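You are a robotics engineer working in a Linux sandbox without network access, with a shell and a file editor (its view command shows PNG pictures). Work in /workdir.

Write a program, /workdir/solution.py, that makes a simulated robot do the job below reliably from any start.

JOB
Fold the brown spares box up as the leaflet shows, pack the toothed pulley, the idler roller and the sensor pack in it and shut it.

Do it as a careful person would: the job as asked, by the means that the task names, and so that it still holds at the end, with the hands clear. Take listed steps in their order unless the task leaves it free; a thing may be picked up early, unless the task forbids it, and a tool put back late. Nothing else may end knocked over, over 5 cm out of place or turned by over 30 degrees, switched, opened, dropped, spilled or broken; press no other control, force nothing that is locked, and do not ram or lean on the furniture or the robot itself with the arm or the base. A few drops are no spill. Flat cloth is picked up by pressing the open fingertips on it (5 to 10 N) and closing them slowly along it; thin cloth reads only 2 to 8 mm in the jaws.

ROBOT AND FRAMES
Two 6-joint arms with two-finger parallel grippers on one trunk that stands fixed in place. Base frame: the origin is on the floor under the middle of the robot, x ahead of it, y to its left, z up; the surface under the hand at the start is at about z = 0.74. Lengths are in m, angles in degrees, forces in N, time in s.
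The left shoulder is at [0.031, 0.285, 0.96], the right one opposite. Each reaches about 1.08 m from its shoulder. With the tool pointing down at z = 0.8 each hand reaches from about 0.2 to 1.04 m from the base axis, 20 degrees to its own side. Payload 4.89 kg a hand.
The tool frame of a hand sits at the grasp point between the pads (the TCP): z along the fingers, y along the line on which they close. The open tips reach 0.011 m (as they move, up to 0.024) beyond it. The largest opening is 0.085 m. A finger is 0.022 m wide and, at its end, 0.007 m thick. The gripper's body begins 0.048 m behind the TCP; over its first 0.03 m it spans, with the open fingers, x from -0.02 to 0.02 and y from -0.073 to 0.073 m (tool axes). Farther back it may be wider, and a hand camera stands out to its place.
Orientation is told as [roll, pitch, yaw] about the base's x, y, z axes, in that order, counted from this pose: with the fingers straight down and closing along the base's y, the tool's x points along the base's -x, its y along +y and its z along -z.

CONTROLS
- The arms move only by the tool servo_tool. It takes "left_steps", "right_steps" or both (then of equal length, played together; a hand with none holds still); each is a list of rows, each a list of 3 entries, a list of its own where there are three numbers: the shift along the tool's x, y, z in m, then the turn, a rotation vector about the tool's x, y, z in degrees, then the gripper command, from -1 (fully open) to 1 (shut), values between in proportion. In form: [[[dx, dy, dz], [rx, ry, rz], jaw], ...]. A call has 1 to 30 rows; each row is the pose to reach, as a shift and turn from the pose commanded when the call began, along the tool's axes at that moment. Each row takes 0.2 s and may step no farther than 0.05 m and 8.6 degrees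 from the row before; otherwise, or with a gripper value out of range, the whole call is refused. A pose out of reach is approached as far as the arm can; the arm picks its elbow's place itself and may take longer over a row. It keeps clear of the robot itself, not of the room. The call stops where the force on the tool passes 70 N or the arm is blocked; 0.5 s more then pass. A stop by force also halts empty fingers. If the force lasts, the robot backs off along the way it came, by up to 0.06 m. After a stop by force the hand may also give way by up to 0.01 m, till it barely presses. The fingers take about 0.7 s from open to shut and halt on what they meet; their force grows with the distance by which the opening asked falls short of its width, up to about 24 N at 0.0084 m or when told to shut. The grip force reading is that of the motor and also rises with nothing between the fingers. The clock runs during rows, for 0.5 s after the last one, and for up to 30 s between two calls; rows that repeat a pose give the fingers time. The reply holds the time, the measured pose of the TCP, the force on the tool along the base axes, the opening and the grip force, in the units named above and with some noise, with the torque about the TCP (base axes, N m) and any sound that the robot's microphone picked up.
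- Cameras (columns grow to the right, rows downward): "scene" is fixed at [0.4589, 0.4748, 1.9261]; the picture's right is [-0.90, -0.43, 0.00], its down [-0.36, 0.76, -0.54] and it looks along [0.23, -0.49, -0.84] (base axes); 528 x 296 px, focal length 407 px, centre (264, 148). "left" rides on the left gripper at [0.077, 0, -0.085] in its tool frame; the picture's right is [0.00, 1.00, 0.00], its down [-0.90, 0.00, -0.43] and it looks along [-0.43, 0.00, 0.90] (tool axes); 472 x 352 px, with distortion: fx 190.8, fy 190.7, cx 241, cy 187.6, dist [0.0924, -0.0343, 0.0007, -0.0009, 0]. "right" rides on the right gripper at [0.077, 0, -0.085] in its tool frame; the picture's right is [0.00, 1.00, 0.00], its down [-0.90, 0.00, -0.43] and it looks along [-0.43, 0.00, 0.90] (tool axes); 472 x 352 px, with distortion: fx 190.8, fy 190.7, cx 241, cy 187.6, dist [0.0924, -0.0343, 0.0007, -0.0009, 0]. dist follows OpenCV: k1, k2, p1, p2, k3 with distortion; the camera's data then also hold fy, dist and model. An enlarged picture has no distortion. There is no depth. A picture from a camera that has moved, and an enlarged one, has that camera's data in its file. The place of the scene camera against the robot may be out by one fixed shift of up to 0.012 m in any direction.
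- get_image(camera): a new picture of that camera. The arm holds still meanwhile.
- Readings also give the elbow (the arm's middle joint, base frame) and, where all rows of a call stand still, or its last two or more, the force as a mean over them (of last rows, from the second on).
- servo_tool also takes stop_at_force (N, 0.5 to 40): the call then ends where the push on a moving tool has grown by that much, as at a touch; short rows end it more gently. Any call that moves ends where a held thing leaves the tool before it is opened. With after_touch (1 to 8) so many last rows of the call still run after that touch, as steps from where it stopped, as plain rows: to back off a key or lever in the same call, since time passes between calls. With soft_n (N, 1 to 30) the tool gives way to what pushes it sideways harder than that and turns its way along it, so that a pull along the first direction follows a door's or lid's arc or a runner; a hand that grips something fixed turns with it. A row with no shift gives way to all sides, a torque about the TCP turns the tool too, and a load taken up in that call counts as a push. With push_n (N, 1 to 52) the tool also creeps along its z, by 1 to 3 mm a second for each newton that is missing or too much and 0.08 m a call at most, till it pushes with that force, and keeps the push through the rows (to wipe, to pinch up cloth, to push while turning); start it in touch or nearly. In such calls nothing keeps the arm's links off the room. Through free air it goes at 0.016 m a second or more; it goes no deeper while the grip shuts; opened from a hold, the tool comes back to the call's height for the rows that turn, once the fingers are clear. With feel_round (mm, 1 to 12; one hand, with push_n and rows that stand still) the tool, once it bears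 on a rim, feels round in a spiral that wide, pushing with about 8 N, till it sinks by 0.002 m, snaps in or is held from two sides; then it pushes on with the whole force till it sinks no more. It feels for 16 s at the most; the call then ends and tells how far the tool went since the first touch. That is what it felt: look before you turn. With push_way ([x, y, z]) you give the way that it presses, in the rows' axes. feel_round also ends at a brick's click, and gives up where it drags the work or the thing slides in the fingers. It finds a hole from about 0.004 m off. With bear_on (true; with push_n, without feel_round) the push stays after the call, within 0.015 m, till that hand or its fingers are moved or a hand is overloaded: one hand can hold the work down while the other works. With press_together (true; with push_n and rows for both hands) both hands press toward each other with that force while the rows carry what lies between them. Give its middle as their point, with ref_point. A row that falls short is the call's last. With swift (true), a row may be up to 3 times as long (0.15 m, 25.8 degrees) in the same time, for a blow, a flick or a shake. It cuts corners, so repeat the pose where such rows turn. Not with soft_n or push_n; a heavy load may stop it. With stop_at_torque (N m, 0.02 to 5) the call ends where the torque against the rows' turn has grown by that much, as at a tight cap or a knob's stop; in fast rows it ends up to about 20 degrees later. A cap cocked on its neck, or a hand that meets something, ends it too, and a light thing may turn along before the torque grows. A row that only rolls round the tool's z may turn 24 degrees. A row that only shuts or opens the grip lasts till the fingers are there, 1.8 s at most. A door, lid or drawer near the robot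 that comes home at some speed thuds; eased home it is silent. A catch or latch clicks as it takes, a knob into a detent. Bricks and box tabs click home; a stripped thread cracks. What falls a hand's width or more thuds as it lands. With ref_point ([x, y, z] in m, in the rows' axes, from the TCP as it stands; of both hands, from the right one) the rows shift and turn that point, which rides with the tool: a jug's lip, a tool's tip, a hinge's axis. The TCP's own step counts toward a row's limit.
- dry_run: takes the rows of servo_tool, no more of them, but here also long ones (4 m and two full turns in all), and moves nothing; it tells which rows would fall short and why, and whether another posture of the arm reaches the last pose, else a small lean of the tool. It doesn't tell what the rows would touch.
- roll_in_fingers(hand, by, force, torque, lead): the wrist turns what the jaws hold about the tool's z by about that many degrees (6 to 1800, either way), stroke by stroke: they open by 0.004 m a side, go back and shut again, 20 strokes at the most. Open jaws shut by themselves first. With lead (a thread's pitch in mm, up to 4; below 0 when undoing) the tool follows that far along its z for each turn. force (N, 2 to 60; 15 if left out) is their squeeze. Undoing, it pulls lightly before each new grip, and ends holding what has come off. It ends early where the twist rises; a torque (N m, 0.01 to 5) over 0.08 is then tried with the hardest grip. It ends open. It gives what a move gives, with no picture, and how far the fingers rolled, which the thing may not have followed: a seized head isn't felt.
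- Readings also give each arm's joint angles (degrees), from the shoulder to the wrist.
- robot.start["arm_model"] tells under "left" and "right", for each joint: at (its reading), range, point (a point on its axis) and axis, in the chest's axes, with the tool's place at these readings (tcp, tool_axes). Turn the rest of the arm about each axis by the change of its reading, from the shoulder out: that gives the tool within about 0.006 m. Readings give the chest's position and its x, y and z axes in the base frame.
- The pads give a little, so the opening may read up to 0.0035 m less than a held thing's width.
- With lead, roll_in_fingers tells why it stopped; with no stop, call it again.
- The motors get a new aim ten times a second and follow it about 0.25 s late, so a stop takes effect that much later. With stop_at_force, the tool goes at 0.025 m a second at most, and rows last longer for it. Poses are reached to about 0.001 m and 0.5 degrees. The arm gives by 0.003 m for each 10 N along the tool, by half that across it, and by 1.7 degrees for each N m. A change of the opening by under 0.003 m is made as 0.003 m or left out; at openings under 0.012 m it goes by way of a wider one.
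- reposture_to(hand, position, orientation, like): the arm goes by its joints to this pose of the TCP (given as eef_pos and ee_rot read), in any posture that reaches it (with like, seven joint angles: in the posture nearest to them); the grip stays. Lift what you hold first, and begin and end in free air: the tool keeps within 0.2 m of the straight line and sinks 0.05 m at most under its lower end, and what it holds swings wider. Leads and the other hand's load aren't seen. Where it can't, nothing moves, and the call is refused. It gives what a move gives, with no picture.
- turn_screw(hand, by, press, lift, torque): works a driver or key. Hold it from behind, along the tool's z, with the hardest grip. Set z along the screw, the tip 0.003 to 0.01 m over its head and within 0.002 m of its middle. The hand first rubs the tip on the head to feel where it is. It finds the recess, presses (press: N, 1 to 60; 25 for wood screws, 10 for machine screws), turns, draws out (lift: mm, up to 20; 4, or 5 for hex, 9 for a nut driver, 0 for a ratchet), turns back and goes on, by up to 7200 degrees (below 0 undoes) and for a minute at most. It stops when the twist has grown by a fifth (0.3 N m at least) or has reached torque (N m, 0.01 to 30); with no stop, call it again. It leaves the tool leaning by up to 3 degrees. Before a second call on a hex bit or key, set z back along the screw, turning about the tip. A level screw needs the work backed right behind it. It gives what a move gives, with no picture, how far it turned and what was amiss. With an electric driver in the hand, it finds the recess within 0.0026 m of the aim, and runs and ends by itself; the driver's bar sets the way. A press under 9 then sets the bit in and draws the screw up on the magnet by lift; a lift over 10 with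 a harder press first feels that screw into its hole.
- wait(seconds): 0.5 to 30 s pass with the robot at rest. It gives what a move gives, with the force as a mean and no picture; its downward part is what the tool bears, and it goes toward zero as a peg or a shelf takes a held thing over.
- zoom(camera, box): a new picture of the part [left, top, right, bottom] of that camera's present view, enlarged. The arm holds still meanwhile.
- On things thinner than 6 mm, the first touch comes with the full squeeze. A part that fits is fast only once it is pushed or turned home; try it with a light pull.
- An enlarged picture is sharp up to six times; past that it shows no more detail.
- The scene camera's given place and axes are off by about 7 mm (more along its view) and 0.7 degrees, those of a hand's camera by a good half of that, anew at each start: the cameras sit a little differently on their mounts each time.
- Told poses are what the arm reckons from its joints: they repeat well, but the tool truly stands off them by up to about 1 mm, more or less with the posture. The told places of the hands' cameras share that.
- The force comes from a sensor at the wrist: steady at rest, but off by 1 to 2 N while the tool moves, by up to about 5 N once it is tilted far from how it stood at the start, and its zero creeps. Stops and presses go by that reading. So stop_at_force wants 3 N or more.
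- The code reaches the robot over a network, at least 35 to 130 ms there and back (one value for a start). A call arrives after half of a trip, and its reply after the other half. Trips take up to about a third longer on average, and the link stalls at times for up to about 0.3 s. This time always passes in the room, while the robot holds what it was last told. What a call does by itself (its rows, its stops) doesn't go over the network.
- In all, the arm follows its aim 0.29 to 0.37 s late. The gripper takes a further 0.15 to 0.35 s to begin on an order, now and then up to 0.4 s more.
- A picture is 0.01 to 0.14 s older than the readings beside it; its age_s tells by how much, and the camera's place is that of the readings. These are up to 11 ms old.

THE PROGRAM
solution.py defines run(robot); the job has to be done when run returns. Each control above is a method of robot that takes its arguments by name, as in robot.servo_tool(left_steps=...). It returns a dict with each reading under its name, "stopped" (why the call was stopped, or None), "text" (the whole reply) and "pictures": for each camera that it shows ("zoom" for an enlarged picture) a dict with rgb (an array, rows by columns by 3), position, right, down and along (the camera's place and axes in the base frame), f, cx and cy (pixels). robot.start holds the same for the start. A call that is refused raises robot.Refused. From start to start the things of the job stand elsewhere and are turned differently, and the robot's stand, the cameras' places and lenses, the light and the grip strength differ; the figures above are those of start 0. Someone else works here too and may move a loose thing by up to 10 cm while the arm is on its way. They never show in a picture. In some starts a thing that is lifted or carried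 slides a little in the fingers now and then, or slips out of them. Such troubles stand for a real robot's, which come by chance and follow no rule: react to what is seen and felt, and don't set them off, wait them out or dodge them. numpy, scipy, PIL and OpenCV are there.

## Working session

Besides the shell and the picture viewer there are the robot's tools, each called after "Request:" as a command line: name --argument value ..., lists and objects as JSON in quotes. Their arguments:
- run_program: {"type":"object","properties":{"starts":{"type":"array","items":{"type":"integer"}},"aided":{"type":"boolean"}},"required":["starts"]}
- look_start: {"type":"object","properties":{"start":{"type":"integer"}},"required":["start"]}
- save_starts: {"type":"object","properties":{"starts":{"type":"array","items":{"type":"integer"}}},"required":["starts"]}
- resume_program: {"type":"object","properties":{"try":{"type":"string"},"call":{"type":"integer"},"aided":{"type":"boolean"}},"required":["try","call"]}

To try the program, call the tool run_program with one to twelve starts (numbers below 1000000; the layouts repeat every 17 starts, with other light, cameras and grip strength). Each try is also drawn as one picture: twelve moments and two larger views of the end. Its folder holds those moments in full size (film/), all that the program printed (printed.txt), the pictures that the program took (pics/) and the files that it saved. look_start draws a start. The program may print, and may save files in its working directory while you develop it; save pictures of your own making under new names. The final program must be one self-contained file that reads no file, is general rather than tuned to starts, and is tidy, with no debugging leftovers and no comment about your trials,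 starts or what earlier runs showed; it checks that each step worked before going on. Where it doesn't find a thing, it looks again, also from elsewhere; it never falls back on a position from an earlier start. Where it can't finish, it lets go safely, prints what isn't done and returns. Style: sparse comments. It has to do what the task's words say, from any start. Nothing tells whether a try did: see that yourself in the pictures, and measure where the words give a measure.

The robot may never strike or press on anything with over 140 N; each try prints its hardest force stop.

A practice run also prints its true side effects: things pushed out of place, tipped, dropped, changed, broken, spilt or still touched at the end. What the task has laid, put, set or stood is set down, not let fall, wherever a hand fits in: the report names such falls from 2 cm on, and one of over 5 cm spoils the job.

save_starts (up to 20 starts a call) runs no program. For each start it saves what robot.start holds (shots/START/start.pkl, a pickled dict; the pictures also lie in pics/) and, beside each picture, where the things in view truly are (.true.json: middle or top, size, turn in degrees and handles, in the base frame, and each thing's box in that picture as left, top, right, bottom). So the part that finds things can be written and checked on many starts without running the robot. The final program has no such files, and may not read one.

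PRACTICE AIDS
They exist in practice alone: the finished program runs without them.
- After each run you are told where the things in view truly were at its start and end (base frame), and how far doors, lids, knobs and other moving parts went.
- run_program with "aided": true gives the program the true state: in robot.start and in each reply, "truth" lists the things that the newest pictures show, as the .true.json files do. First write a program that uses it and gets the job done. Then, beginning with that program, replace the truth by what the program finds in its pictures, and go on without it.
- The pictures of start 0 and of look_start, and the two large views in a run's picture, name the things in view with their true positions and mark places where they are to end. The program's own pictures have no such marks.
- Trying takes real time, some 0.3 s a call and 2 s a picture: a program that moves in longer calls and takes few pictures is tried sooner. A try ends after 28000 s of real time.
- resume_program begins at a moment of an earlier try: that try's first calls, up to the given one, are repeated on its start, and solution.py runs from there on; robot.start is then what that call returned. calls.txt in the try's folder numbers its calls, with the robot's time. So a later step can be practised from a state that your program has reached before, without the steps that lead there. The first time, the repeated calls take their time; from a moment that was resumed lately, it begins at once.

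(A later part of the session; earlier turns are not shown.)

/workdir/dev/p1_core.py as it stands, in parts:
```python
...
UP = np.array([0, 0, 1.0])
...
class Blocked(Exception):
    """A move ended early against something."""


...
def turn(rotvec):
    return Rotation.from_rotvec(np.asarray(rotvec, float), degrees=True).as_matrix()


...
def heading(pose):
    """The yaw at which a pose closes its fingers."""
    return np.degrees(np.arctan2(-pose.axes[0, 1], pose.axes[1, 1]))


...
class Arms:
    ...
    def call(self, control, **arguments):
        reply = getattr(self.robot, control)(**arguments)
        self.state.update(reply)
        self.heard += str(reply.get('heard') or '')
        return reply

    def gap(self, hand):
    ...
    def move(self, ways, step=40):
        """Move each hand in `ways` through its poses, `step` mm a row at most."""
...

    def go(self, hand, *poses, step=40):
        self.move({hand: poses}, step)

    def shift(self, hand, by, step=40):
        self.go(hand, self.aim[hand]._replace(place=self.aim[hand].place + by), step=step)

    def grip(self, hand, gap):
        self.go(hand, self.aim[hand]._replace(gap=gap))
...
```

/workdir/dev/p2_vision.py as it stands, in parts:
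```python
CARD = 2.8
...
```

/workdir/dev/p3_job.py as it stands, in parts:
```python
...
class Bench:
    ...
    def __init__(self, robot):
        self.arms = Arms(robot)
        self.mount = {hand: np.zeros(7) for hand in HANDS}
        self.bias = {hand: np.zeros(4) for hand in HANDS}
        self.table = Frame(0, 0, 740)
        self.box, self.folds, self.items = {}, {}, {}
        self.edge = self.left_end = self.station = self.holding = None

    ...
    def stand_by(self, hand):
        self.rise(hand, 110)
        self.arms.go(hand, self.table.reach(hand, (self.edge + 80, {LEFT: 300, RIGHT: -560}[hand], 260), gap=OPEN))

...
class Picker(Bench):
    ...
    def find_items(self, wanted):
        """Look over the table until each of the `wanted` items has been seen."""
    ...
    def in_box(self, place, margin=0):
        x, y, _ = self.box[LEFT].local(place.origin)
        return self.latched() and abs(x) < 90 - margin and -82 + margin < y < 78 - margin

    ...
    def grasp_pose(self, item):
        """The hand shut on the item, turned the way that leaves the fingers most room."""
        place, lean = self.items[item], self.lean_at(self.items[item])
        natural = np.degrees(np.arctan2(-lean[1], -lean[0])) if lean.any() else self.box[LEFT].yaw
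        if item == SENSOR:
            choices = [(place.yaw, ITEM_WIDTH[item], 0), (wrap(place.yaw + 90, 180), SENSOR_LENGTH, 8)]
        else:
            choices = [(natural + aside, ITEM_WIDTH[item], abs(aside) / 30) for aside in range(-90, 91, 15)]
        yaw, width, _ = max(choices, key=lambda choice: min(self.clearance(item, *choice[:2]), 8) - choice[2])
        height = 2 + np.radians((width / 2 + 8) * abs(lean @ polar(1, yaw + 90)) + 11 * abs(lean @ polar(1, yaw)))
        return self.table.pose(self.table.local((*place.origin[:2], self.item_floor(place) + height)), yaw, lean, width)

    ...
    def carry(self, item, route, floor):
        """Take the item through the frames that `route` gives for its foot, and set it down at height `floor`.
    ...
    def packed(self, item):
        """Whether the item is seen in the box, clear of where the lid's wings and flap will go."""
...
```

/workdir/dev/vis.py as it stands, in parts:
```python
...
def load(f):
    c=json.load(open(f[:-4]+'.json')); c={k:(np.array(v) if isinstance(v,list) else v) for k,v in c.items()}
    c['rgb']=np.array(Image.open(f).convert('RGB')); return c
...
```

```bash
cd /workdir/dev; sed -n 420,820p p3_job.py
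```

```text
        return self.carry(item, route, self.box[LEFT].origin[2])

    def bring_to_station(self):
        """Move the parts out of the way, and slide the box to where both hands reach all of it."""
        self.stand_by(RIGHT)
        for _ in range(14):
            self.find_items(ITEMS)
            self.look(OVER_FRONT)
            awkward = [item for item in ITEMS
                       if self.hard_to_reach(item) or self.in_the_way(self.items[item].origin, ITEM_RADIUS[item])]
            for item in awkward:
                self.park(item)
            if not awkward:
                if self.on_station(8, 2.5):
                    return
                self.drag()
        raise Failed('could not slide the blank within reach')

    def pack(self, item):
        """A part that has slipped into the box is taken up once more and set down properly."""
        if self.hard_to_reach(item):
            self.park(item)
        self.look(OVER_ITEMS)
        box, (x, y), fell_in = self.box[LEFT], ITEM_SLOT[item], self.in_box(self.items[item])

        def route(start):
            def at(*point, yaw=box.yaw):
                return Frame(*box.world(point), yaw)

            from_x, from_y, _ = box.local(start.origin)
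            if self.in_box(start):
                return [at(from_x, from_y, 68, yaw=start.yaw), at(x, y, 68)]
            clear = [at(from_x, 150, 30, yaw=start.yaw)] if from_y < 150 else []
            return [at(from_x, from_y, 30, yaw=start.yaw), *clear, at(x, 150, 30), at(x, 140, 68), at(x, y, 68)]

        set_down = self.carry(item, route, box.origin[2] + CARD)
        return self.packed(item) and (set_down or fell_in)

    def packed(self, item):
        """Whether the item is seen in the box, clear of where the lid's wings and flap will go."""
        view, box = self.look(OVER_ITEMS), self.box[LEFT]
        found = self.spot_item(view, item, Frame(*box.origin + CARD * UP), 90)
        if not found or not self.in_box(found):
            self.find_items([item])
            return False
        self.items[item] = Frame(*found.origin[:2], box.origin[2], found.yaw)
        if item != SENSOR:
            return self.in_box(found, ITEM_RADIUS[item] + 8)
        return all(self.in_box(Frame(*found.world((x, y, 0))), 8) for x in (-33, 33) for y in (-20, 20))


class Job(Picker):
    """The steps of the leaflet. Card springs back, so most folds are overbent and held a while."""

    def pad_on_edge(self, hand, hinge, way, length, yaw, force):
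        """Push the pad of one open finger against the edge of a flat panel."""
        arms, box = self.arms, self.box[hand]
        finger = (0, OPEN / 2 * np.sign((turn(yaw * UP) @ TOOL_DOWN)[:, 1] @ way))

        def pad(radius, z):
            return box.pose(hinge + way * radius + UP * z, yaw, way[:2] * 2.5, OPEN, finger)

        arms.go(hand, pad(length + 6, 100), pad(length + 6, 8))
        arms.settle(hand)
        arms.go(hand, pad(length + 5, -1), step=2)
        arms.go(hand, pad(length - 2, -1), step=2)
        arms.press(hand, box.axes @ -way, force, rows=4)
        return pad

    def prise(self, hand, way, length, start, end, force, rows=4):
        """Carry the edge up its arc by the friction of the pad."""
        box, along = self.box[hand], np.cross(UP, way)
        out, up = polar(length, end) - polar(length, start)
        by = way * out + UP * up + along * (self.arms.force(hand) @ box.axes @ along) * 0.15
        out, up = polar(1, (start + end) / 2)
        self.arms.press(hand, box.axes @ (-way * out - UP * up), force, box.axes @ by, rows)

    def break_crease(self, hinge, way, length, yaw):
        """Raise a flat panel until it stays off the table; tells whether the pad kept its edge."""
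        arms, box = self.arms, self.box[RIGHT]
        self.pad_on_edge(RIGHT, hinge, way, length, yaw, 18)
        for start, end, force in ((0, 6, 18), (6, 18, 18), (18, 34, 18), (34, 50, 12.6)):
            self.prise(RIGHT, way, length, start, end, force)
            pad = box.local(arms.tip(RIGHT)) + way * OPEN / 2 - hinge
            kept = np.hypot(pad @ way, pad[2]) > length - 7
            if not kept:
                break
        arms.shift(RIGHT, box.axes @ (way * 12 - UP * 3 * kept), step=3)
        arms.shift(RIGHT, box.axes @ way * 12, step=6)
        arms.sync(RIGHT)
        return kept

    def sweep(self, hand, hinge, way, length, start, end, lean=(0, 0)):
        """Lead a panel's edge along its arc with the side of the shut fingertips."""
        half, poses = 11 if way[0] else 7, []
        for angle in np.linspace(start, end, int(abs(end - start) / 7) + 2):
            out, up = polar(length if angle < 90 else length - 11, angle)
            out, up = out + CARD / 2 * sin(angle), up + CARD / 2 - (11 if angle < 90 else CARD / 2 * cos(angle))
            poses.append(self.box[hand].pose(hinge + way * (out + half) + UP * up, 0, lean))
        self.arms.go(hand, *poses, step=8)

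    def raise_panel(self, name, hold, look, hinge, length, overbend, dwell, rest):
        """Fold a panel that lies flat; `rest` is the angle at which it should then stay."""
        arms, hinge, way = self.arms, vec(*hinge, 0), vec(*PANELS[name][2], 0)
        self.hold(hold, look)
        if self.folds.get(name, 0) < 15:
            if not self.break_crease(hinge, way, length, 90 if way[0] else 0):
                return False
            self.folds[name] = 23
            self.look(look)
        box = self.box[RIGHT]
        arms.go(RIGHT, *[box.pose(hinge + way * (length + 20) + UP * z) for z in (100, 8)])
        arms.settle(RIGHT)
        self.sweep(RIGHT, hinge, way, length, 18, overbend)
        arms.wait(dwell)
        self.sweep(RIGHT, hinge, way, length, overbend, rest - 22)
        self.folds[name] = rest
        if name in SIDE.values():
            self.folds.update({ear: -20 for ear, panel in PANELS.items() if panel[0] == name})
        view = self.look(look, insist=False)
        self.folds[name] = fold_by_outline(view, self.box[RIGHT], self.folds, name, range(0, 116, 3))
        return self.folds[name] >= rest - 12

    def raise_side(self, side):
        hold = Hold(LEFT, (-35 * side, 55), (-10 * side, 25), 45, (-5 * side, 0))
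        return self.raise_panel(SIDE[side], hold, OVER_BACK, (91.5 * side, -15), 53, 156, 6, 86)

    def raise_wing(self, side):
        hold = Hold(LEFT, (-35 * side, -190), (-5, 20), 45, (-5 * side, 0))
        return self.raise_panel(WING[side], hold, OVER_LID, (87 * side, -258), 44, 165, 6, 96)

    def raise_flap(self):
        hold = Hold(LEFT, (0, -175), (0, 20), 45, (0, -5))
        return self.raise_panel('flap', hold, Look(RIGHT, (0, -300, 170), 0), (0, -302.7), 44.3, 108, 2, 61)

    def fold_ear(self, side, end):
        """Turn in the ear at the front (`end` 1) or back (-1) of a side."""
        if end > 0:
            name, look, hold, wall = FRONT_EAR[side], OVER_FRONT, HOLD_BACK, 80
        else:
            name, look, hold, wall = BACK_EAR[side], OVER_BACK, HOLD_FRONT, 85
        self.hold(hold, look)
        arms, hand, box = self.arms, look.hand, self.box[look.hand]
        up, inward, ahead = vec(side * cos(wall), 0, sin(wall)), vec(-side * sin(wall), 0, cos(wall)), vec(0, end, 0)

        def behind(angle, height=26):
            along, back = ahead * cos(angle) + inward * sin(angle), ahead * sin(angle) - inward * cos(angle)
            stand_off = 4.4 + 9 * abs(back @ inward) + 7 * abs(back @ ahead)
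            tip = vec(side * 91.5, end * 84, CARD / 2) + up * height + along * 38 + back * stand_off
            return box.reach(hand, tip, 0, (side * (90 - wall), 0))

        arms.go(hand, behind(-30, 100), behind(-30))
        arms.go(hand, *map(behind, np.linspace(-30, 160, 16)), step=10)
        arms.wait(5)
        arms.go(hand, *map(behind, np.linspace(160, 70, 8)), behind(70, 100), step=20)
        self.folds.update({name: 88, SIDE[side]: min(self.folds[SIDE[side]], 80)})
        view = self.look(look, insist=False)
        self.folds[SIDE[side]] = fold_by_outline(view, self.box[hand], self.folds, SIDE[side], range(50, 110))
        self.folds[name] = fold_by_edges(view, self.box[hand], self.folds, name, range(-40, 125, 2))
        return self.folds[name] >= 78

    def square_sides(self):
        """Folding the ears has drawn the sides outward; push them upright again."""
        self.hold(HOLD_BACK, OVER_FRONT)
        arms, box = self.arms, self.box[LEFT]
        for side in (FAR, NEAR):
            arms.go(LEFT, *[box.reach(LEFT, (145 * side, 60, z), 0, (0, 10)) for z in (100, 35)])
            self.sweep(LEFT, vec(91.5 * side, 60, 0), vec(side, 0, 0), 53, 60, 93, (0, 10))
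            arms.go(LEFT, *[box.reach(LEFT, (130 * side, 60, z), 0, (0, 10)) for z in (42, 100)])
            self.folds[SIDE[side]] = 88
        view = self.look(OVER_FRONT)
        return all(fold_by_outline(view, self.box[LEFT], self.folds, name, range(50, 110)) >= 83 for name in SIDE.values())

    def front_wall_angle(self):
        view = self.glance(Look(LEFT, (0, 90, 190), 0))
        return fold_by_outline(view, self.box[LEFT], self.folds, 'front wall', range(0, 100, 2))

    def raise_front_wall(self):
        self.hold(HOLD_BACK, OVER_FRONT)
        arms, box, way = self.arms, self.box[LEFT], vec(0, 1, 0)
        if not self.folds.get('inner wall'):
            pad = self.pad_on_edge(LEFT, way * 86.5, way, 112.5, 0, 10)
            self.prise(LEFT, way, 112.5, 0, 3, 10)
            self.prise(LEFT, way, 112.5, 3, 15, 10, rows=8)
            arms.go(LEFT, *[pad(*vec(57, 0) + polar(51, angle)) for angle in (42, 52, 62, 72)], step=4)
            arms.shift(LEFT, box.axes @ way * 35, step=8)
            arms.shift(LEFT, 40 * UP)

        def edge(y, z, lean):
            return box.pose((0, y, z), 0, (0, lean), at=(0, -7))

        arms.go(LEFT, edge(200, 90, 25), edge(200, 8, 25))
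        arms.settle(LEFT)
        arms.go(LEFT, edge(152, 8, 25), step=6)
        arms.go(LEFT, *[edge(*vec(86.5, 1.4) + polar(63, angle), np.interp(angle, (30, 90), (25, 10)))
                        for angle in np.linspace(7, 92, 20)], step=5)
        arms.wait(3)
        arms.go(LEFT, edge(110, 70, 10), edge(150, 70, 10), edge(165, 80, 0), step=10)
        self.folds.update({'front wall': 47, 'wall top': 8, 'inner wall': 31})
        if self.front_wall_angle() >= 30:
            return True
        self.folds.update({'front wall': 0, 'wall top': 0, 'inner wall': 0})
        return False

    def keep_holding(self):
        """A half-raised front wall hides much of the box, so its earlier frame is kept while it is held."""
        if not self.holding:
            self.hold(HOLD_BACK, OVER_FRONT)
        return self.arms, self.box[LEFT]

    def crease_wall_top(self):
        """Bend the narrow top of the front wall over first, or the tabs would miss their slots."""
        arms, box = self.keep_holding()

        def edge(y, z, lean=0):
            return box.pose((0, y, z), 0, (0, lean), at=(0, -7))

        def on_inner_wall(wall):
            return vec(86.5, 1.4) + polar(53, wall) + polar(6.8, wall + 10) + polar(12, wall + 45) + polar(1.4, wall - 45)

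        arms.go(LEFT, edge(175, 120), edge(160, 80), edge(*on_inner_wall(47) + (8, 0)), step=20)
        arms.settle(LEFT)
        arms.go(LEFT, *[edge(*on_inner_wall(wall)) for wall in np.linspace(47, 88, 6)], step=5)
        arms.go(LEFT, edge(74.5, 66, -5), edge(71.5, 60, -10), edge(70.5, 55, -15), edge(70.5, 50, -15), edge(72.5, 39, -15), step=2)
        for _ in range(4):
            arms.press(LEFT, -UP, 32, rows=10)
            arms.wait(4)
            creased = box.local(arms.tip(LEFT))[2] < 52
            if creased:
                break
            arms.press(LEFT, -UP, 10, box.axes @ (0, -2.5, 0), rows=6)
        arms.shift(LEFT, 20 * UP, step=5)
        arms.sync(LEFT)
        arms.go(LEFT, edge(110, 85), edge(150, 85), step=20)
        self.folds.update({'front wall': 52, 'wall top': 56, 'inner wall': 32})
        return creased

    def roll_inner_wall(self):
        """Pinch the inner wall against the front wall; its tabs then hold both upright."""
        arms, box = self.keep_holding()

        def outer_pad(y, z, gap, lean=0):
            return box.pose((0, y, z), 0, (0, lean), gap, (0, gap / 2))

        arms.go(LEFT, outer_pad(150, 90, 75, 25), outer_pad(135, 34, 75, 25), step=20)
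        arms.settle(LEFT)
        arms.go(LEFT, *[outer_pad(*vec(88.5, 1.4) + polar(45, angle), 75, 25) for angle in np.linspace(52, 89, 5)], step=6)
        arms.go(LEFT, outer_pad(89.5, 46, 36, 25), step=2)
        for z, gap, lean in ((41, 36, 3), (12, 36, 0), (11, 28, 0), (11, 22, 0), (12, 16, 0), (12, 12, 0)):
            arms.go(LEFT, outer_pad(89.5, z, gap, lean), step=3)
        arms.go(LEFT, box.pose((0, 84, 12)))
        arms.go(LEFT, box.pose((0, 83, 10), gap=30))
        arms.go(LEFT, box.pose((0, 83, 75), gap=30), step=15)
        self.folds.update({'front wall': 89, 'wall top': 80, 'inner wall': 100})
        if self.front_wall_angle() >= 82:
            return True
        self.folds.update({'front wall': 52, 'wall top': 56, 'inner wall': 44})
        return False

    def click_tabs(self):
        """Press the top of the front wall until both tabs have clicked into the floor."""
        arms, box = self.keep_holding()
        for x in (0, -50, 50):
            arms.go(LEFT, *[box.pose((x, 81, z), 0, (0, -5)) for z in (90, 62)])
            for force in (10, 20, 30):
                arms.press(LEFT, -UP, force, rows=8)
            arms.shift(LEFT, 30 * UP, step=5)
            arms.sync(LEFT)
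            if arms.heard.count('click') >= 2:
                break
        self.folds.update(LATCHED_FOLDS)
        return arms.heard.count('click') >= 2 and self.front_wall_angle() >= 84

    def raise_back_wall(self):
        """Swing the lid up by its flap, so that the back wall's crease gives and not the lid's."""
        self.hold(Hold(LEFT, (0, 20), (0, 15), 20, yaw=-90), Look(RIGHT, (0, -280, 220), 0))
        arms, box = self.arms, self.box[RIGHT]

        def on_flap(swing, gap=0, depth=20):
            lean = min(np.clip(self.folds['flap'], 50, 75) - 90 + swing, 25)
            back, up = polar(216.2 - 1.5 * min(1, swing / 10), swing)
            return box.pose((0, -86.5 - back + depth * sin(lean), 1.4 + up + depth * cos(lean)), 0, (0, lean), gap)

        start = self.folds.get('back wall', 0)
        arms.go(RIGHT, on_flap(start, 30, 110), on_flap(start, 30), step=15)
        arms.go(RIGHT, on_flap(start))
        arms.go(RIGHT, *map(on_flap, np.linspace(start, 82, 24)[1:]), step=15)
        arms.wait(3)
        arms.go(RIGHT, *map(on_flap, np.linspace(82, 52, 8)[1:]), step=15)
        arms.go(RIGHT, on_flap(52, 30))
        arms.go(RIGHT, on_flap(52, 30, 90), step=20)
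        self.folds.update({'back wall': 26, 'lid': 1})
        view = self.look(Look(RIGHT, (0, -170, 270), 0), insist=False)
        self.folds['back wall'] = fold_by_outline(view, self.box[RIGHT], self.folds, 'back wall', range(0, 70))
        return self.folds['back wall'] >= 14

    def shut_lid(self):
        """The right hand brings the lid over and hooks the back wall; the left tucks the flap in."""
        arms = self.arms
        self.look(OVER_FRONT)

        def tucker(y, z):
            return self.box[LEFT].pose((0, y, z), -90, (0, 30), 60, (-11, 0))

        def on_lid(wall, slope, lean, along, gap):
            stand_off = 1.4 + 7 * max(0, sin(slope + lean))
            y, z = vec(-86.5, 1.4) + polar(53.1, 180 - wall) + polar(along, slope) + polar(stand_off, slope + 90)
            return self.box[RIGHT].pose((0, y, z), 0, (0, lean), gap, (0, gap / 2))

        def hooked(slope):
            y, z = vec(1.4, 5.5) + polar(81, slope) + polar(1.4, slope + 90)
            return on_lid(90, slope, -min(40, np.degrees(np.arctan2(z, y))), 81, OPEN)

        def on_flap(slope, fold, along):
            return tucker(*vec(-86.5, 54.5) + polar(163.1, slope) + polar(along, slope - fold) + polar(1.4, slope - fold + 90))

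        arms.go(LEFT, tucker(130, 110), tucker(120, 60), tucker(100, 42))
        arms.settle(LEFT)
        arms.go(LEFT, tucker(89.5, 42), step=3)
        backed = self.box[LEFT]
        self.look(OVER_TRAY)
        if norm(self.box[LEFT].origin - backed.origin) > 8:
            return False
        box = self.box[RIGHT]
        arms.go(RIGHT, *[box.pose((0, y, z), 0, (0, -50)) for y, z in ((-355, 210), (-355, 40), (-285, 40))], step=30)
        arms.settle(RIGHT)
        arms.go(RIGHT, *[on_lid(wall, 180 - wall, -50, 143, 0) for wall in (15, 25, 35, 45)], step=15)
        arms.go(RIGHT, *[on_lid(45 + 45 * t, 135 - 45 * t, -50 + 10 * t, 143 - 62 * t, OPEN * t)
                         for t in np.linspace(0.2, 1, 5)], step=15)
        for slopes in ((80, 70, 60), (52, 44), (36, 30, 25)):
            arms.go(RIGHT, *map(hooked, slopes), step=8)
            if arms.force(RIGHT)[2] > 8:
                raise Blocked('a wing met the side')
        arms.go(LEFT, tucker(115, 50), tucker(125, 100), step=20)
        arms.go(LEFT, *[on_flap(25, fold, 25) for fold in (30, 50, 60, 75, 90, 106)], step=5)
        slopes = np.linspace(25, 12.5, 8)[1:]
        arms.move({RIGHT: list(map(hooked, slopes)), LEFT: [on_flap(slope, 106, 15 + 0.4 * slope) for slope in slopes]})
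        arms.shift(LEFT, box.axes @ (0, 30, 10), step=5)
        arms.shift(LEFT, box.axes @ (0, 60, 60))
        for slope in (8, 4, 0):
            arms.go(RIGHT, hooked(slope), step=2)
            if arms.force(RIGHT)[2] > 9:
                break
        arms.wait(4)
        arms.shift(RIGHT, box.axes @ (0, -5, 30), step=5)
        self.folds.update({'back wall': 88, 'lid': 91, 'flap': 89})
        view = self.look(Look(RIGHT, (-40, -40, 130), 0))
        return fold_by_outline(view, self.box[RIGHT], self.folds, 'lid', range(40, 96)) >= 87

    def steps(self):
        yield 'find the blank', self.find_blank
        for side in (NEAR, FAR):
            yield f'fold up the {SIDE[side]}', self.raise_side, side
        for end, ears in ((-1, BACK_EAR), (1, FRONT_EAR)):
            for side in (FAR, NEAR):
                yield f'fold in the {ears[side]}', self.fold_ear, side, end
        yield 'set the sides upright', self.square_sides
        yield 'fold up the front wall', self.raise_front_wall
        yield 'crease the top of the front wall', self.crease_wall_top
        yield 'roll the inner wall down', self.roll_inner_wall
        yield 'click the tabs home', self.click_tabs
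        for side in (NEAR, FAR):
            yield f'fold up the {WING[side]}', self.raise_wing, side
        yield 'fold up the flap', self.raise_flap
        yield 'fold up the back wall', self.raise_back_wall
        yield 'find the parts', self.find_parts
        for item in ITEMS:
            yield f'pack the {item}', self.pack, item
        yield 'shut the lid', self.shut_lid

    def find_blank(self):
        self.survey()
        self.calibrate(LEFT)
        self.set_box(LEFT, self.box[LEFT])
        self.bring_to_station()
        self.gauge()
        return True

    def find_parts(self):
        self.stand_by(RIGHT)
        self.release()
        self.find_items(ITEMS)
        return True


def run(robot):
    job = Job(robot)
    steps = list(job.steps())
    try:
        while steps:
            job.attempt(*steps[0])
            steps.pop(0)
        for hand in HANDS:
            job.stand_by(hand)
    except (Failed, Blocked, robot.Refused) as trouble:
        job.back_off()
        print(f'Stopped: {trouble}. Not done:', '; '.join(step[0] for step in steps))
```

```bash
cd /workdir/dev; cat build.sh exp.sh sum.sh lg.sh hook.py resume.py; cat /tmp/e.py; cat queue
```

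```text
#!/bin/bash
# build.sh [final]: solution.py from the parts, with the logging hook unless 'final'
cd /workdir; cat dev/p1_core.py dev/p2_vision.py dev/p3_job.py > solution.py
[ "$1" = final ] || cat dev/hook.py >> solution.py
python3 -m pyflakes solution.py 2>/dev/null; python3 -m py_compile solution.py && wc -l solution.py
#!/bin/bash
cd /workdir; cat dev/p1_core.py dev/p2_vision.py dev/p3_job.py dev/hook.py dev/resume.py $1 > solution.py; python3 -m py_compile solution.py
#!/bin/bash
# sum.sh RUN: step results that failed, last result
for d in /workdir/runs/$1*; do echo "$(basename $d): $(grep -c '\-> True' $d/log.txt) ok; $(tail -c 200 $d/printed.txt | head -c 0)$(grep -o 'Stopped: [^.]*' $d/printed.txt)"; grep -E -- '-> (False|EXC)' $d/log.txt | cut -c1-170 | sed 's/^/    /'; done
#!/bin/bash
# lg.sh RUNDIR 'from pattern' ['to pattern']: condensed log
sed -n "/$2/,${3:+/}${3:-\$}${3:+/}p" /workdir/runs/$1/log.txt | grep -vE 'rise:|look:|view:|hover|release|bear_on' | sed -E 's/^#([0-9]+) [0-9]+s /\1 /; s/<act:[0-9]+//; s/<[a-z_]+:[0-9]+//; s/ +/ /g; s/\[ /[/g' | cut -c1-170


# ---- development hook ----
import sys, pickle
np.set_printoptions(precision=1, suppress=True, linewidth=250)
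_LOG = open('log.txt', 'w'); _T = {}; _FRESH = set(); _N = [0]; _JOB = []; _DUMP = []
_NAME = {'right side':'near side','left side':'far side','right front ear':'near front ear','left front ear':'far front ear','right back ear':'near back ear','left back ear':'far back ear','right lid wing':'near wing','left lid wing':'far wing','lid flap':'flap'}
_ABBR = {'near side':'NS','far side':'FS','near front ear':'NF','far front ear':'FF','near back ear':'NB','far back ear':'FB','front wall':'FW','wall top':'WT','inner wall':'IW','back wall':'BW','lid':'LID','near wing':'NW','far wing':'FWg','flap':'FL'}
_LAST = {}
def _log(*a): print(*a, file=_LOG, flush=True)
def _true_box():
    t = _T.get('brown spares box')
    return t and Frame(t['centre'][0] * 1000, t['centre'][1] * 1000, 740, wrap(t['yaw'] + 180))
def _true_folds(): return {_NAME.get(n[17:], n[17:]): u['now'] for n, u in _T.items() if 'now' in u}
def _where():
    f = sys._getframe(2); out = []
    while f:
        if isinstance(f.f_locals.get('self'), Bench) and f.f_code.co_name not in ('attempt', '<listcomp>'): out.append(f'{f.f_code.co_name}:{f.f_lineno}')
        f = f.f_back
    return '<'.join(out[:2])
_call = Arms.call
def _logged(self, control, **kw):
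    r = _call(self, control, **kw); _N[0] += 1
    for t in r.get('truth') or []: _T[t['name']] = t
    if control == 'get_image' or not _JOB: return r
    j = _JOB[0]; s = f"#{_N[0]} {r['time_s']:.0f}s {_where()} "
    for h in HANDS:
        if h + '_steps' in kw or (control == 'wait' and np.linalg.norm(self.force(h)) > 3):
            b = j.box.get(h, j.table); s += f"{h[0].upper()}{b.local(self.tip(h))} F{self.force(h) @ b.axes} g{self.gap(h):.0f} "
    if control == 'wait' and 'F[' not in s and not r.get('heard'): return r
    for n, a in _true_folds().items():
        if abs(a - _LAST.get(n, 0)) >= 1.5: _LAST[n] = a; s += f'{_ABBR[n]}={a:.0f} '
    if _true_box() and j.box:
        e = j.box[LEFT].local(_true_box().origin)[:2]
        if np.linalg.norm(e - _LAST.get('e', 0)) > 0.9: s += f'box{e} '; _LAST['e'] = e
    extra = [l for l in r['text'].split('\n') if l and not l.startswith(('time_s', 'left_', 'right_', 'chest', 'truth', 'left joints', 'right joints'))]
    _log(s, ('STOP ' + r['stopped'][:60]) if r['stopped'] else '', ' | '.join(l[:150] for l in extra if l[:20] != (r['stopped'] or '')[:20]))
    return r
Arms.call = _logged
def _wrap(name, show):
    f = globals()[name]
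    def g(*a, **k):
        r = f(*a, **k); _log(f'  {name}', show(r, *a, **k))
        pack = lambda x: ('view', x.picture, x.mount) if isinstance(x, View) else ('frame', *x.origin, x.yaw) if isinstance(x, Frame) else [pack(y) for y in x] if isinstance(x, list) else dict(x) if isinstance(x, dict) else None if callable(x) else x
        _DUMP.append((_N[0], name, [pack(x) for x in a], k, dict(_T)))
        return r
    globals()[name] = g
def _err(F):
    G = _true_box()
    return np.r_[G.local(F.origin)[:2], wrap(F.yaw - G.yaw)] if G else ''
_wrap('fit_box', lambda r, v, fr, folds, loose=None, **k: 'NONE' if not r else f"{r[0].origin} {r[0].yaw:.1f} err{_err(r[0])} " + ' '.join(f'{_ABBR[n]}={r[1][n]:.0f}/{_true_folds().get(n, np.nan):.0f}' for n in loose or {}) + (f' mount{r[2]}' if k.get('calibrate') else ''))
_wrap('search_box', lambda r, *a: 'NONE' if not r else f'{r.origin} {r.yaw:.0f} err{_err(r)}')
_wrap('fold_by_outline', lambda r, v, fr, folds, n, a: f'{n} {r} true {_true_folds().get(n)}')
_wrap('fold_by_edges', lambda r, v, fr, folds, n, a: f'{n} {r} true {_true_folds().get(n)}')
_wrap('find_item', lambda r, v, n, ar, span, al: f'{n} span {span} ' + ('NONE' if not r else f"{r.origin[:2]} {r.yaw:.0f}") + (f" true {_T[n]['centre']} {_T[n]['yaw']} tilt {_T[n]['tilt']}" if n in _T else ''))
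_attempt = Bench.attempt
def _attempt_logged(self, what, action, *a, **k):
    if not _JOB: _JOB.append(self)
    def act(*a):
        _log(f'== {what}')
        try: r = action(*a)
        except Exception as e: _log(f'== {what} -> EXC {e!r}'); raise
        _log(f'== {what} -> {bool(r)} #{_N[0]} ' + ' '.join(f'{_ABBR[n]}={x:.0f}' for n, x in _true_folds().items() if abs(x) > 2))
        if r: pickle.dump({'what': what, 'aim': {h: tuple(p) for h, p in self.arms.aim.items()}, **{k: v for k, v in vars(self).items() if k in ('mount', 'bias', 'folds', 'edge', 'left_end')}, 'holding': self.holding and tuple(self.holding), **{k: {n: (*f.origin, f.yaw) for n, f in getattr(self, k).items()} for k in ('box', 'items')}}, open(f'state_{_N[0]}.pkl', 'wb'))
        return r
    return _attempt(self, what, act, *a, **k)
Bench.attempt = _attempt_logged
_run = run
def run(robot):
    for t in robot.start.get('truth') or []: _T[t['name']] = t
    try: _run(robot)
    finally: pickle.dump(_DUMP, open('dump.pkl', 'wb'))
def restore(robot, path):
    S = pickle.load(open(path, 'rb')); j = Job(robot); _JOB.append(j); _N[0] = int(path.split('_')[-1][:-4])
    for t in robot.start.get('truth') or []: _T[t['name']] = t
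    for k in ('mount', 'bias', 'folds', 'edge', 'left_end'): setattr(j, k, S[k])
    for k in ('box', 'items'): setattr(j, k, {n: Frame(*f) for n, f in S[k].items()})
    j.holding = S['holding'] and Hold(*S['holding']); j.arms.aim = {h: Pose(*p) for h, p in S['aim'].items()}
    j.choose_station()
    steps = list(j.steps()); names = [s[0] for s in steps]
    return j, steps[names.index(S['what'].replace('lock the inner wall', 'click the tabs home')) + 1:]
def carry_on(j, steps):
    try:
        for s in steps: j.attempt(*s)
    except (Failed, Blocked) as e: print('Stopped:', e, '.'); j.back_off()
    finally: pickle.dump(_DUMP, open('dump.pkl', 'wb'))
DROPS = eval(open('/workdir/dev/queue').read())
def run(robot):
    j, steps = restore(robot, '/workdir/runs/054_start2/state_457.pkl')
    go = j.arms.go; now = [None]
    def dropping(hand, *poses, step=40):
        b = j.box[LEFT]; a = b.local(j.arms.aim[LEFT].place); t = b.local(poses[-1].place)
        if step == 20 and hand == LEFT and j.carrying() and a[1] > 130 and t[1] < 50 and DROPS.get(now[0]):
            y = DROPS[now[0]].pop(0); p = poses[-1]._replace(place=b.world((t[0], y, t[2])))
            go(hand, p, step=20); go(hand, p._replace(gap=j.arms.gap(LEFT) + 8)); j.arms.wait(1); go(hand, raised(p, 30)._replace(gap=50)); go(hand, raised(p, 30))
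            j.view(LEFT); u = _T.get(now[0]); _log('DROP', now[0], y, b.local(np.array(u['centre']) * 1000), u['yaw'], 'tilt', u['tilt'])
            return
        go(hand, *poses, step=step)
    j.arms.go = dropping
    for s in steps:
        now[0] = s[2] if len(s) > 2 else None
        try: j.attempt(*s, tries=7)
        except Failed as e: print('Stopped:', e); j.back_off()
    pickle.dump(_DUMP, open('dump.pkl', 'wb'))
{PULLEY:[100,88,74],ROLLER:[90,68],SENSOR:[96,84,72,15]}
```

```bash
cd /workdir; ls; ls runs | tail -5; ls shots | head -30; python3 - <<'E'
import pickle,glob
p=sorted(glob.glob('shots/*/start.pkl'))[0]
s=pickle.load(open(p,'rb'))
import pprint
pprint.pprint(s['arm_model'],width=200)
print([k for k in s])
E
```

```text
__pycache__
dev
pics
runs
shots
solution.py
start0
054_start7
054_start9
055_start2
056_start2
057_start2
0
1
10
11
12
13
14
15
16
2
3
4
5
6
7
8
9
{'left': {'at': [12.03, 3.13, 0.0, 97.37, 100.6, 90.07, 12.0],
          'axis': [[0.0, 0.0, -1.0], [0.2084, 0.9781, 0.0], [0.0, 0.0, 0.0], [0.2084, 0.9781, 0.0], [-0.2084, -0.9781, 0.0], [0.9781, -0.2084, 0.0016], [-0.0018, -0.0008, 1.0]],
          'point': [[0.06, 0.42, 0.0], [0.0313, 0.285, 0.0], [0.0313, 0.285, 0.0], [0.0813, 0.4083, 0.4244], [0.4582, 0.328, 0.3529], [0.4318, 0.2038, 0.3529], [0.5298, 0.183, 0.253]],
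          'range': [[-170.0, 170.0], [-95.0, 112.0], [0.0, 0.0], [2.0, 164.0], [-66.0, 273.0], [-170.0, 170.0], [-175.0, 175.0]],
          'slides': [False, False, False, False, False, False, False],
          'tcp': [0.53, 0.1831, 0.111],
          'tool_axes': [[-1.0, 0.0004, -0.0018], [0.0004, 1.0, 0.0008], [0.0018, 0.0008, -1.0]]},
 'right': {'at': [-3.9, 3.86, 0.0, 110.77, 114.6, 90.05, -3.96],
           'axis': [[0.0, 0.0, 1.0], [0.0681, 0.9977, 0.0], [0.0, 0.0, 0.0], [0.0681, 0.9977, 0.0], [-0.0681, -0.9977, 0.0], [-0.9977, 0.0681, 0.0006], [-0.0006, -0.0008, -1.0]],
           'point': [[0.06, -0.42, 0.0], [0.0694, -0.2823, 0.0], [0.0694, -0.2823, 0.0], [0.089, -0.415, 0.424], [0.4445, -0.4392, 0.2607], [0.4532, -0.3125, 0.2607], [0.5529, -0.3194, 0.1606]],
           'range': [[-170.0, 170.0], [-95.0, 112.0], [0.0, 0.0], [2.0, 164.0], [-66.0, 273.0], [-170.0, 170.0], [-175.0, 175.0]],
           'slides': [False, False, False, False, False, False, False],
           'tcp': [0.5528, -0.3195, 0.0186],
           'tool_axes': [[-1.0, -0.001, 0.0006], [-0.001, 1.0, -0.0008], [-0.0006, -0.0008, -1.0]]}}
['stopped', 'text', 'time_s', 'left_eef_pos', 'left_ee_rot', 'left_contact_force', 'left_ft_torque', 'left_opening', 'left_grasp_force', 'left_joint angles', 'left_elbow', 'right_eef_pos', 'right_ee_rot', 'right_contact_force', 'right_ft_torque', 'right_opening', 'right_grasp_force', 'right_joint angles', 'right_elbow', 'chest position', 'chest axes', 'pictures', 'arm_model']
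```

```bash
cd /workdir; d=$(ls -d runs/057*); ls $d; grep -nE 'DROP|==|short|STOP|find_item' $d/log.txt | cut -c1-260 | head -90
```

```text
calls.txt
dump.pkl
film
film.png
log.txt
pics
printed.txt
solution.py
state_765.pkl
1:== pack the toothed pulley
5:  find_item toothed pulley span 130 [704. 248.] 0 true [0.705, 0.247, 0.75] 14.0 tilt 0
7:  find_item toothed pulley span 30 [704. 247.] 0 true [0.705, 0.247, 0.75] 14.0 tilt 0
18:DROP toothed pulley 100 [-44.1 207.5  10. ] 14.0 tilt 0
22:  find_item toothed pulley span 90 NONE true [0.508, 0.065, 0.75] 14.0 tilt 0
23:#485 842s find_items:852<packed:1036 L[ 69.8 313.3 289.4] F[ 0.  -0.6 -0.2] g85   
24:  find_item toothed pulley span 300 [508.  64.] 0 true [0.508, 0.065, 0.75] 14.0 tilt 0
25:== pack the toothed pulley -> False #487 FL=57 LID=6 NW=95 FWg=96 WT=93 FW=90 IW=86 BW=26 NB=92 FS=90 FB=89 NS=90 NF=90
26:== pack the toothed pulley
30:  find_item toothed pulley span 130 [508.  64.] 0 true [0.508, 0.065, 0.75] 14.0 tilt 0
32:  find_item toothed pulley span 30 [507.  65.] 0 true [0.508, 0.065, 0.75] 14.0 tilt 0
43:DROP toothed pulley 88 [-40.9 159.3  10. ] -22.0 tilt 180
47:  find_item toothed pulley span 90 NONE true [0.511, 0.017, 0.75] -22.0 tilt 180
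48:#515 878s find_items:852<packed:1036 L[ 71.8 313.7 289.1] F[ 0.  -0.5 -1. ] g85   
49:  find_item toothed pulley span 300 [512.  18.] 0 true [0.511, 0.017, 0.75] -22.0 tilt 180
50:== pack the toothed pulley -> False #517 FL=57 LID=6 NW=95 FWg=96 WT=93 FW=90 IW=86 BW=26 NB=92 FS=90 FB=89 NS=90 NF=90
51:== pack the toothed pulley
55:  find_item toothed pulley span 130 [512.  16.] 0 true [0.511, 0.017, 0.75] -22.0 tilt 180
57:  find_item toothed pulley span 30 [511.  17.] 0 true [0.511, 0.017, 0.75] -22.0 tilt 180
68:DROP toothed pulley 74 [-43.   63.7  24. ] -1.0 tilt 90
72:  find_item toothed pulley span 90 NONE true [0.508, -0.079, 0.764] -1.0 tilt 90
73:#545 915s find_items:852<packed:1036 L[ 72.  313.3 289.7] F[ 0.1 -0.7 -0.3] g85   
74:  find_item toothed pulley span 300 NONE true [0.508, -0.079, 0.764] -1.0 tilt 90
75:#548 918s find_items:852<packed:1036 L[231.3 316.1 290.7] F[-0.2 -0.4 -0.1] g85   
76:  find_item toothed pulley span 300 NONE true [0.508, -0.079, 0.764] -1.0 tilt 90
77:#551 922s find_items:852<packed:1036 L[ 72.9 171.7 289.7] F[0.3 0.2 0.1] g85   
78:  find_item toothed pulley span 300 [500. -76.] 0 true [0.508, -0.079, 0.764] -1.0 tilt 90
79:== pack the toothed pulley -> False #553 FL=57 LID=6 NW=95 FWg=96 WT=93 FW=90 IW=86 BW=26 NB=92 FS=90 FB=89 NS=90 NF=90
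80:== pack the toothed pulley
84:  find_item toothed pulley span 130 [522. -78.] 0 true [0.508, -0.079, 0.764] -1.0 tilt 90
86:  find_item toothed pulley span 30 NONE true [0.508, -0.079, 0.764] -1.0 tilt 90
89:  find_item toothed pulley span 130 [522. -78.] 0 true [0.508, -0.079, 0.764] -1.0 tilt 90
91:  find_item toothed pulley span 30 NONE true [0.508, -0.079, 0.764] -1.0 tilt 90
94:  find_item toothed pulley span 130 [522. -78.] 0 true [0.508, -0.079, 0.764] -1.0 tilt 90
96:  find_item toothed pulley span 30 [493. -82.] 0 true [0.508, -0.079, 0.764] -1.0 tilt 90
99:  find_item toothed pulley span 130 [519. -76.] 0 true [0.508, -0.079, 0.764] -1.0 tilt 90
101:  find_item toothed pulley span 30 NONE true [0.508, -0.079, 0.764] -1.0 tilt 90
105:  find_item toothed pulley span 90 NONE true [0.508, -0.079, 0.764] -1.0 tilt 90
106:#588 960s find_items:852<packed:1036 L[ 70.3 314.  289. ] F[ 0.  -0.7 -0.3] g85   
107:  find_item toothed pulley span 300 NONE true [0.508, -0.079, 0.764] -1.0 tilt 90
108:#591 963s find_items:852<packed:1036 L[231.4 314.2 290. ] F[ 0.1  0.  -0.4] g85   
109:  find_item toothed pulley span 300 NONE true [0.508, -0.079, 0.764] -1.0 tilt 90
110:#594 966s find_items:852<packed:1036 L[ 71.5 174.7 289.7] F[ 0.2  0.2 -0.1] g85   
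111:  find_item toothed pulley span 300 [498. -76.] 0 true [0.508, -0.079, 0.764] -1.0 tilt 90
112:== pack the toothed pulley -> False #596 FL=57 LID=6 NW=95 FWg=96 WT=93 FW=90 IW=86 BW=26 NB=92 FS=90 FB=89 NS=90 NF=90
113:== pack the toothed pulley
117:  find_item toothed pulley span 130 [524. -78.] 0 true [0.508, -0.079, 0.764] -1.0 tilt 90
119:  find_item toothed pulley span 30 NONE true [0.508, -0.079, 0.764] -1.0 tilt 90
122:  find_item toothed pulley span 130 [500. -78.] 0 true [0.508, -0.079, 0.764] -1.0 tilt 90
124:  find_item toothed pulley span 30 [519. -82.] 0 true [0.508, -0.079, 0.764] -1.0 tilt 90
127:  find_item toothed pulley span 130 [523. -78.] 0 true [0.508, -0.079, 0.764] -1.0 tilt 90
129:  find_item toothed pulley span 30 NONE true [0.508, -0.079, 0.764] -1.0 tilt 90
132:  find_item toothed pulley span 130 [501. -78.] 0 true [0.508, -0.079, 0.764] -1.0 tilt 90
134:  find_item toothed pulley span 30 [519. -82.] 0 true [0.508, -0.079, 0.764] -1.0 tilt 90
138:  find_item toothed pulley span 90 NONE true [0.508, -0.079, 0.764] -1.0 tilt 90
139:#631 1003s find_items:852<packed:1036 L[ 69.8 313.3 289.9] F[ 0.2 -0.9 -0.4] g85   
140:  find_item toothed pulley span 300 NONE true [0.508, -0.079, 0.764] -1.0 tilt 90
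141:#634 1006s find_items:852<packed:1036 L[231.1 315.  289.1] F[-0.1 -0.3 -0.4] g85   
142:  find_item toothed pulley span 300 NONE true [0.508, -0.079, 0.764] -1.0 tilt 90
143:#637 1010s find_items:852<packed:1036 L[ 73.1 172.9 290.5] F[-0.2 -0.3 -0.6] g85   
144:  find_item toothed pulley span 300 [498. -76.] 0 true [0.508, -0.079, 0.764] -1.0 tilt 90
145:== pack the toothed pulley -> False #639 FL=57 LID=6 NW=95 FWg=96 WT=93 FW=90 IW=86 BW=26 NB=92 FS=90 FB=89 NS=90 NF=90
146:== pack the toothed pulley
150:  find_item toothed pulley span 130 [524. -78.] 0 true [0.508, -0.079, 0.764] -1.0 tilt 90
152:  find_item toothed pulley span 30 NONE true [0.508, -0.079, 0.764] -1.0 tilt 90
155:  find_item toothed pulley span 130 [500. -78.] 0 true [0.508, -0.079, 0.764] -1.0 tilt 90
156:#653 1028s home_in:908<pick:922 L[-46.9  66.5 101.2] F[ 0.7 -0.2  0.1] g85   left hand out of reach, approached as far as the arm can: row 16 (row 16: joint 6 at its end (1 is at the shoulder); short by 0.002 m and 4.0 degrees)
157:== pack the toothed pulley -> EXC Blocked('a pose is out of reach')
160:== pack the toothed pulley
161:#658 1035s glance:697<look:704 L[-47.8  65.5 131.4] F[ 0.3 -0.4 -1. ] g85   left hand out of reach, approached as far as the arm can: row 1 (row 1: joint 6 at its end (1 is at the shoulder); short by 0.005 m and 8.0 degrees)
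162:== pack the toothed pulley -> EXC Blocked('a pose is out of reach')
167:== pack the idler roller
168:#667 1048s glance:697<look:704 L[-47.7  64.2 190.9] F[-0.4 -0.3 -0.6] g85   left hand out of reach, approached as far as the arm can: row 1 (row 1: joint 6 at its end (1 is at the shoulder); short by 0.005 m and 8.0 degrees)
169:== pack the idler roller -> EXC Blocked('a pose is out of reach')
172:== pack the idler roller
173:#672 1054s glance:697<look:704 L[-48.9  63.7 221.4] F[-0.1 -0.3 -1. ] g85   left hand out of reach, approached as far as the arm can: row 1 (row 1: joint 6 at its end (1 is at the shoulder); short by 0.005 m and 8.0 degrees)
174:== pack the idler roller -> EXC Blocked('a pose is out of reach')
177:== pack the idler roller
178:#677 1061s glance:697<look:704 L[-49.   62.4 251.2] F[-0.1 -0.2 -1. ] g85   left hand out of reach, approached as far as the arm can: row 1 (row 1: joint 6 at its end (1 is at the shoulder); short by 0.006 m and 8.0 degrees)
179:== pack the idler roller -> EXC Blocked('a pose is out of reach')
182:== pack the idler roller
183:#682 1068s glance:697<look:704 L[-49.5  61.7 281. ] F[ 0.1 -0.5 -0.8] g85   left hand out of reach, approached as far as the arm can: row 1 (row 1: joint 6 at its end (1 is at the shoulder); short by 0.007 m and 8.0 degrees)
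184:== pack the idler roller -> EXC Blocked('a pose is out of reach')
187:== pack the idler roller
188:#687 1075s glance:697<look:704 L[-50.3  60.8 310.5] F[ 0.  -0.4 -0.5] g85   left hand out of reach, approached as far as the arm can: row 1 (row 1: joint 6 at its end (1 is at the shoulder); short by 0.008 m and 8.0 degrees)
189:== pack the idler roller -> EXC Blocked('a pose is out of reach')
192:== pack the idler roller
193:#692 1082s glance:697<look:704 L[-49.8  59.3 339.8] F[ 0.1 -0.5 -0.8] g85   left hand out of reach, approached as far as the arm can: row 1 (row 1: joint 6 at its end (1 is at the shoulder); short by 0.01 m and 8.0 degrees)
194:== pack the idler roller -> EXC Blocked('a pose is out of reach')
197:== pack the idler roller
```

```bash
cd /workdir/dev; mkdir -p /tmp/dev_bak_057; cp p*.py /tmp/dev_bak_057/; python3 - <<'E'
import re
def sub(path, old, new):
    s=open(path).read(); assert s.count(old)==1,(path,old,s.count(old)); open(path,'w').write(s.replace(old,new))
sub('p1_core.py','''    """A move ended early against something."""''','''    """A move was refused or ended early."""''')
sub('p1_core.py','''        reply = getattr(self.robot, control)(**arguments)
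''','''        try:
            reply = getattr(self.robot, control)(**arguments)
        except self.robot.Refused as refusal:
            raise Blocked(str(refusal)) from None
''')
sub('p1_core.py','''    def go(self, hand, *poses, step=40):
        self.move({hand: poses}, step)
''','''    def go(self, hand, *poses, step=40):
        start = self.aim[hand]
        if abs(heading(poses[0]) - heading(start)) > 170:
            # The short way round could wind the wrist to its stop.
            self.move({hand: [start._replace(axes=start.axes @ turn(heading(start) * UP))]})
        self.move({hand: poses}, step)
''')
sub('p3_job.py','for aside in range(-90, 91, 15)]','for aside in range(-90, 90, 15)]')
sub('p3_job.py','''        set_down = self.carry(item, route, box.origin[2] + CARD)
        return self.packed(item) and (set_down or fell_in)
''','''        set_down = self.carry(item, route, box.origin[2] + CARD)
        well_placed = self.packed(item)
        if fell_in and not set_down:
            self.missed[item] += 1
            return self.missed[item] > 1 and self.in_box(self.items[item])
        return set_down and well_placed
''')
sub('p3_job.py','''        self.box, self.folds, self.items = {}, {}, {}
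''','''        self.box, self.folds, self.items, self.missed = {}, {}, {}, dict.fromkeys(ITEMS, 0)
''')
sub('p3_job.py','''        yield 'shut the lid', self.shut_lid
''','''        yield 'shut the lid', self.shut_lid
        yield 'take the hands away', self.withdraw
''')
sub('p3_job.py','''        self.find_items(ITEMS)
        return True


def run(robot):''','''        self.find_items(ITEMS)
        return True

    def withdraw(self):
        for hand in HANDS:
            self.stand_by(hand)
        return True


def run(robot):''')
sub('p3_job.py','''        for hand in HANDS:
            job.stand_by(hand)
    except (Failed, Blocked, robot.Refused) as trouble:''','''    except Exception as trouble:''')
E
./build.sh
```

```text
1476 solution.py
```

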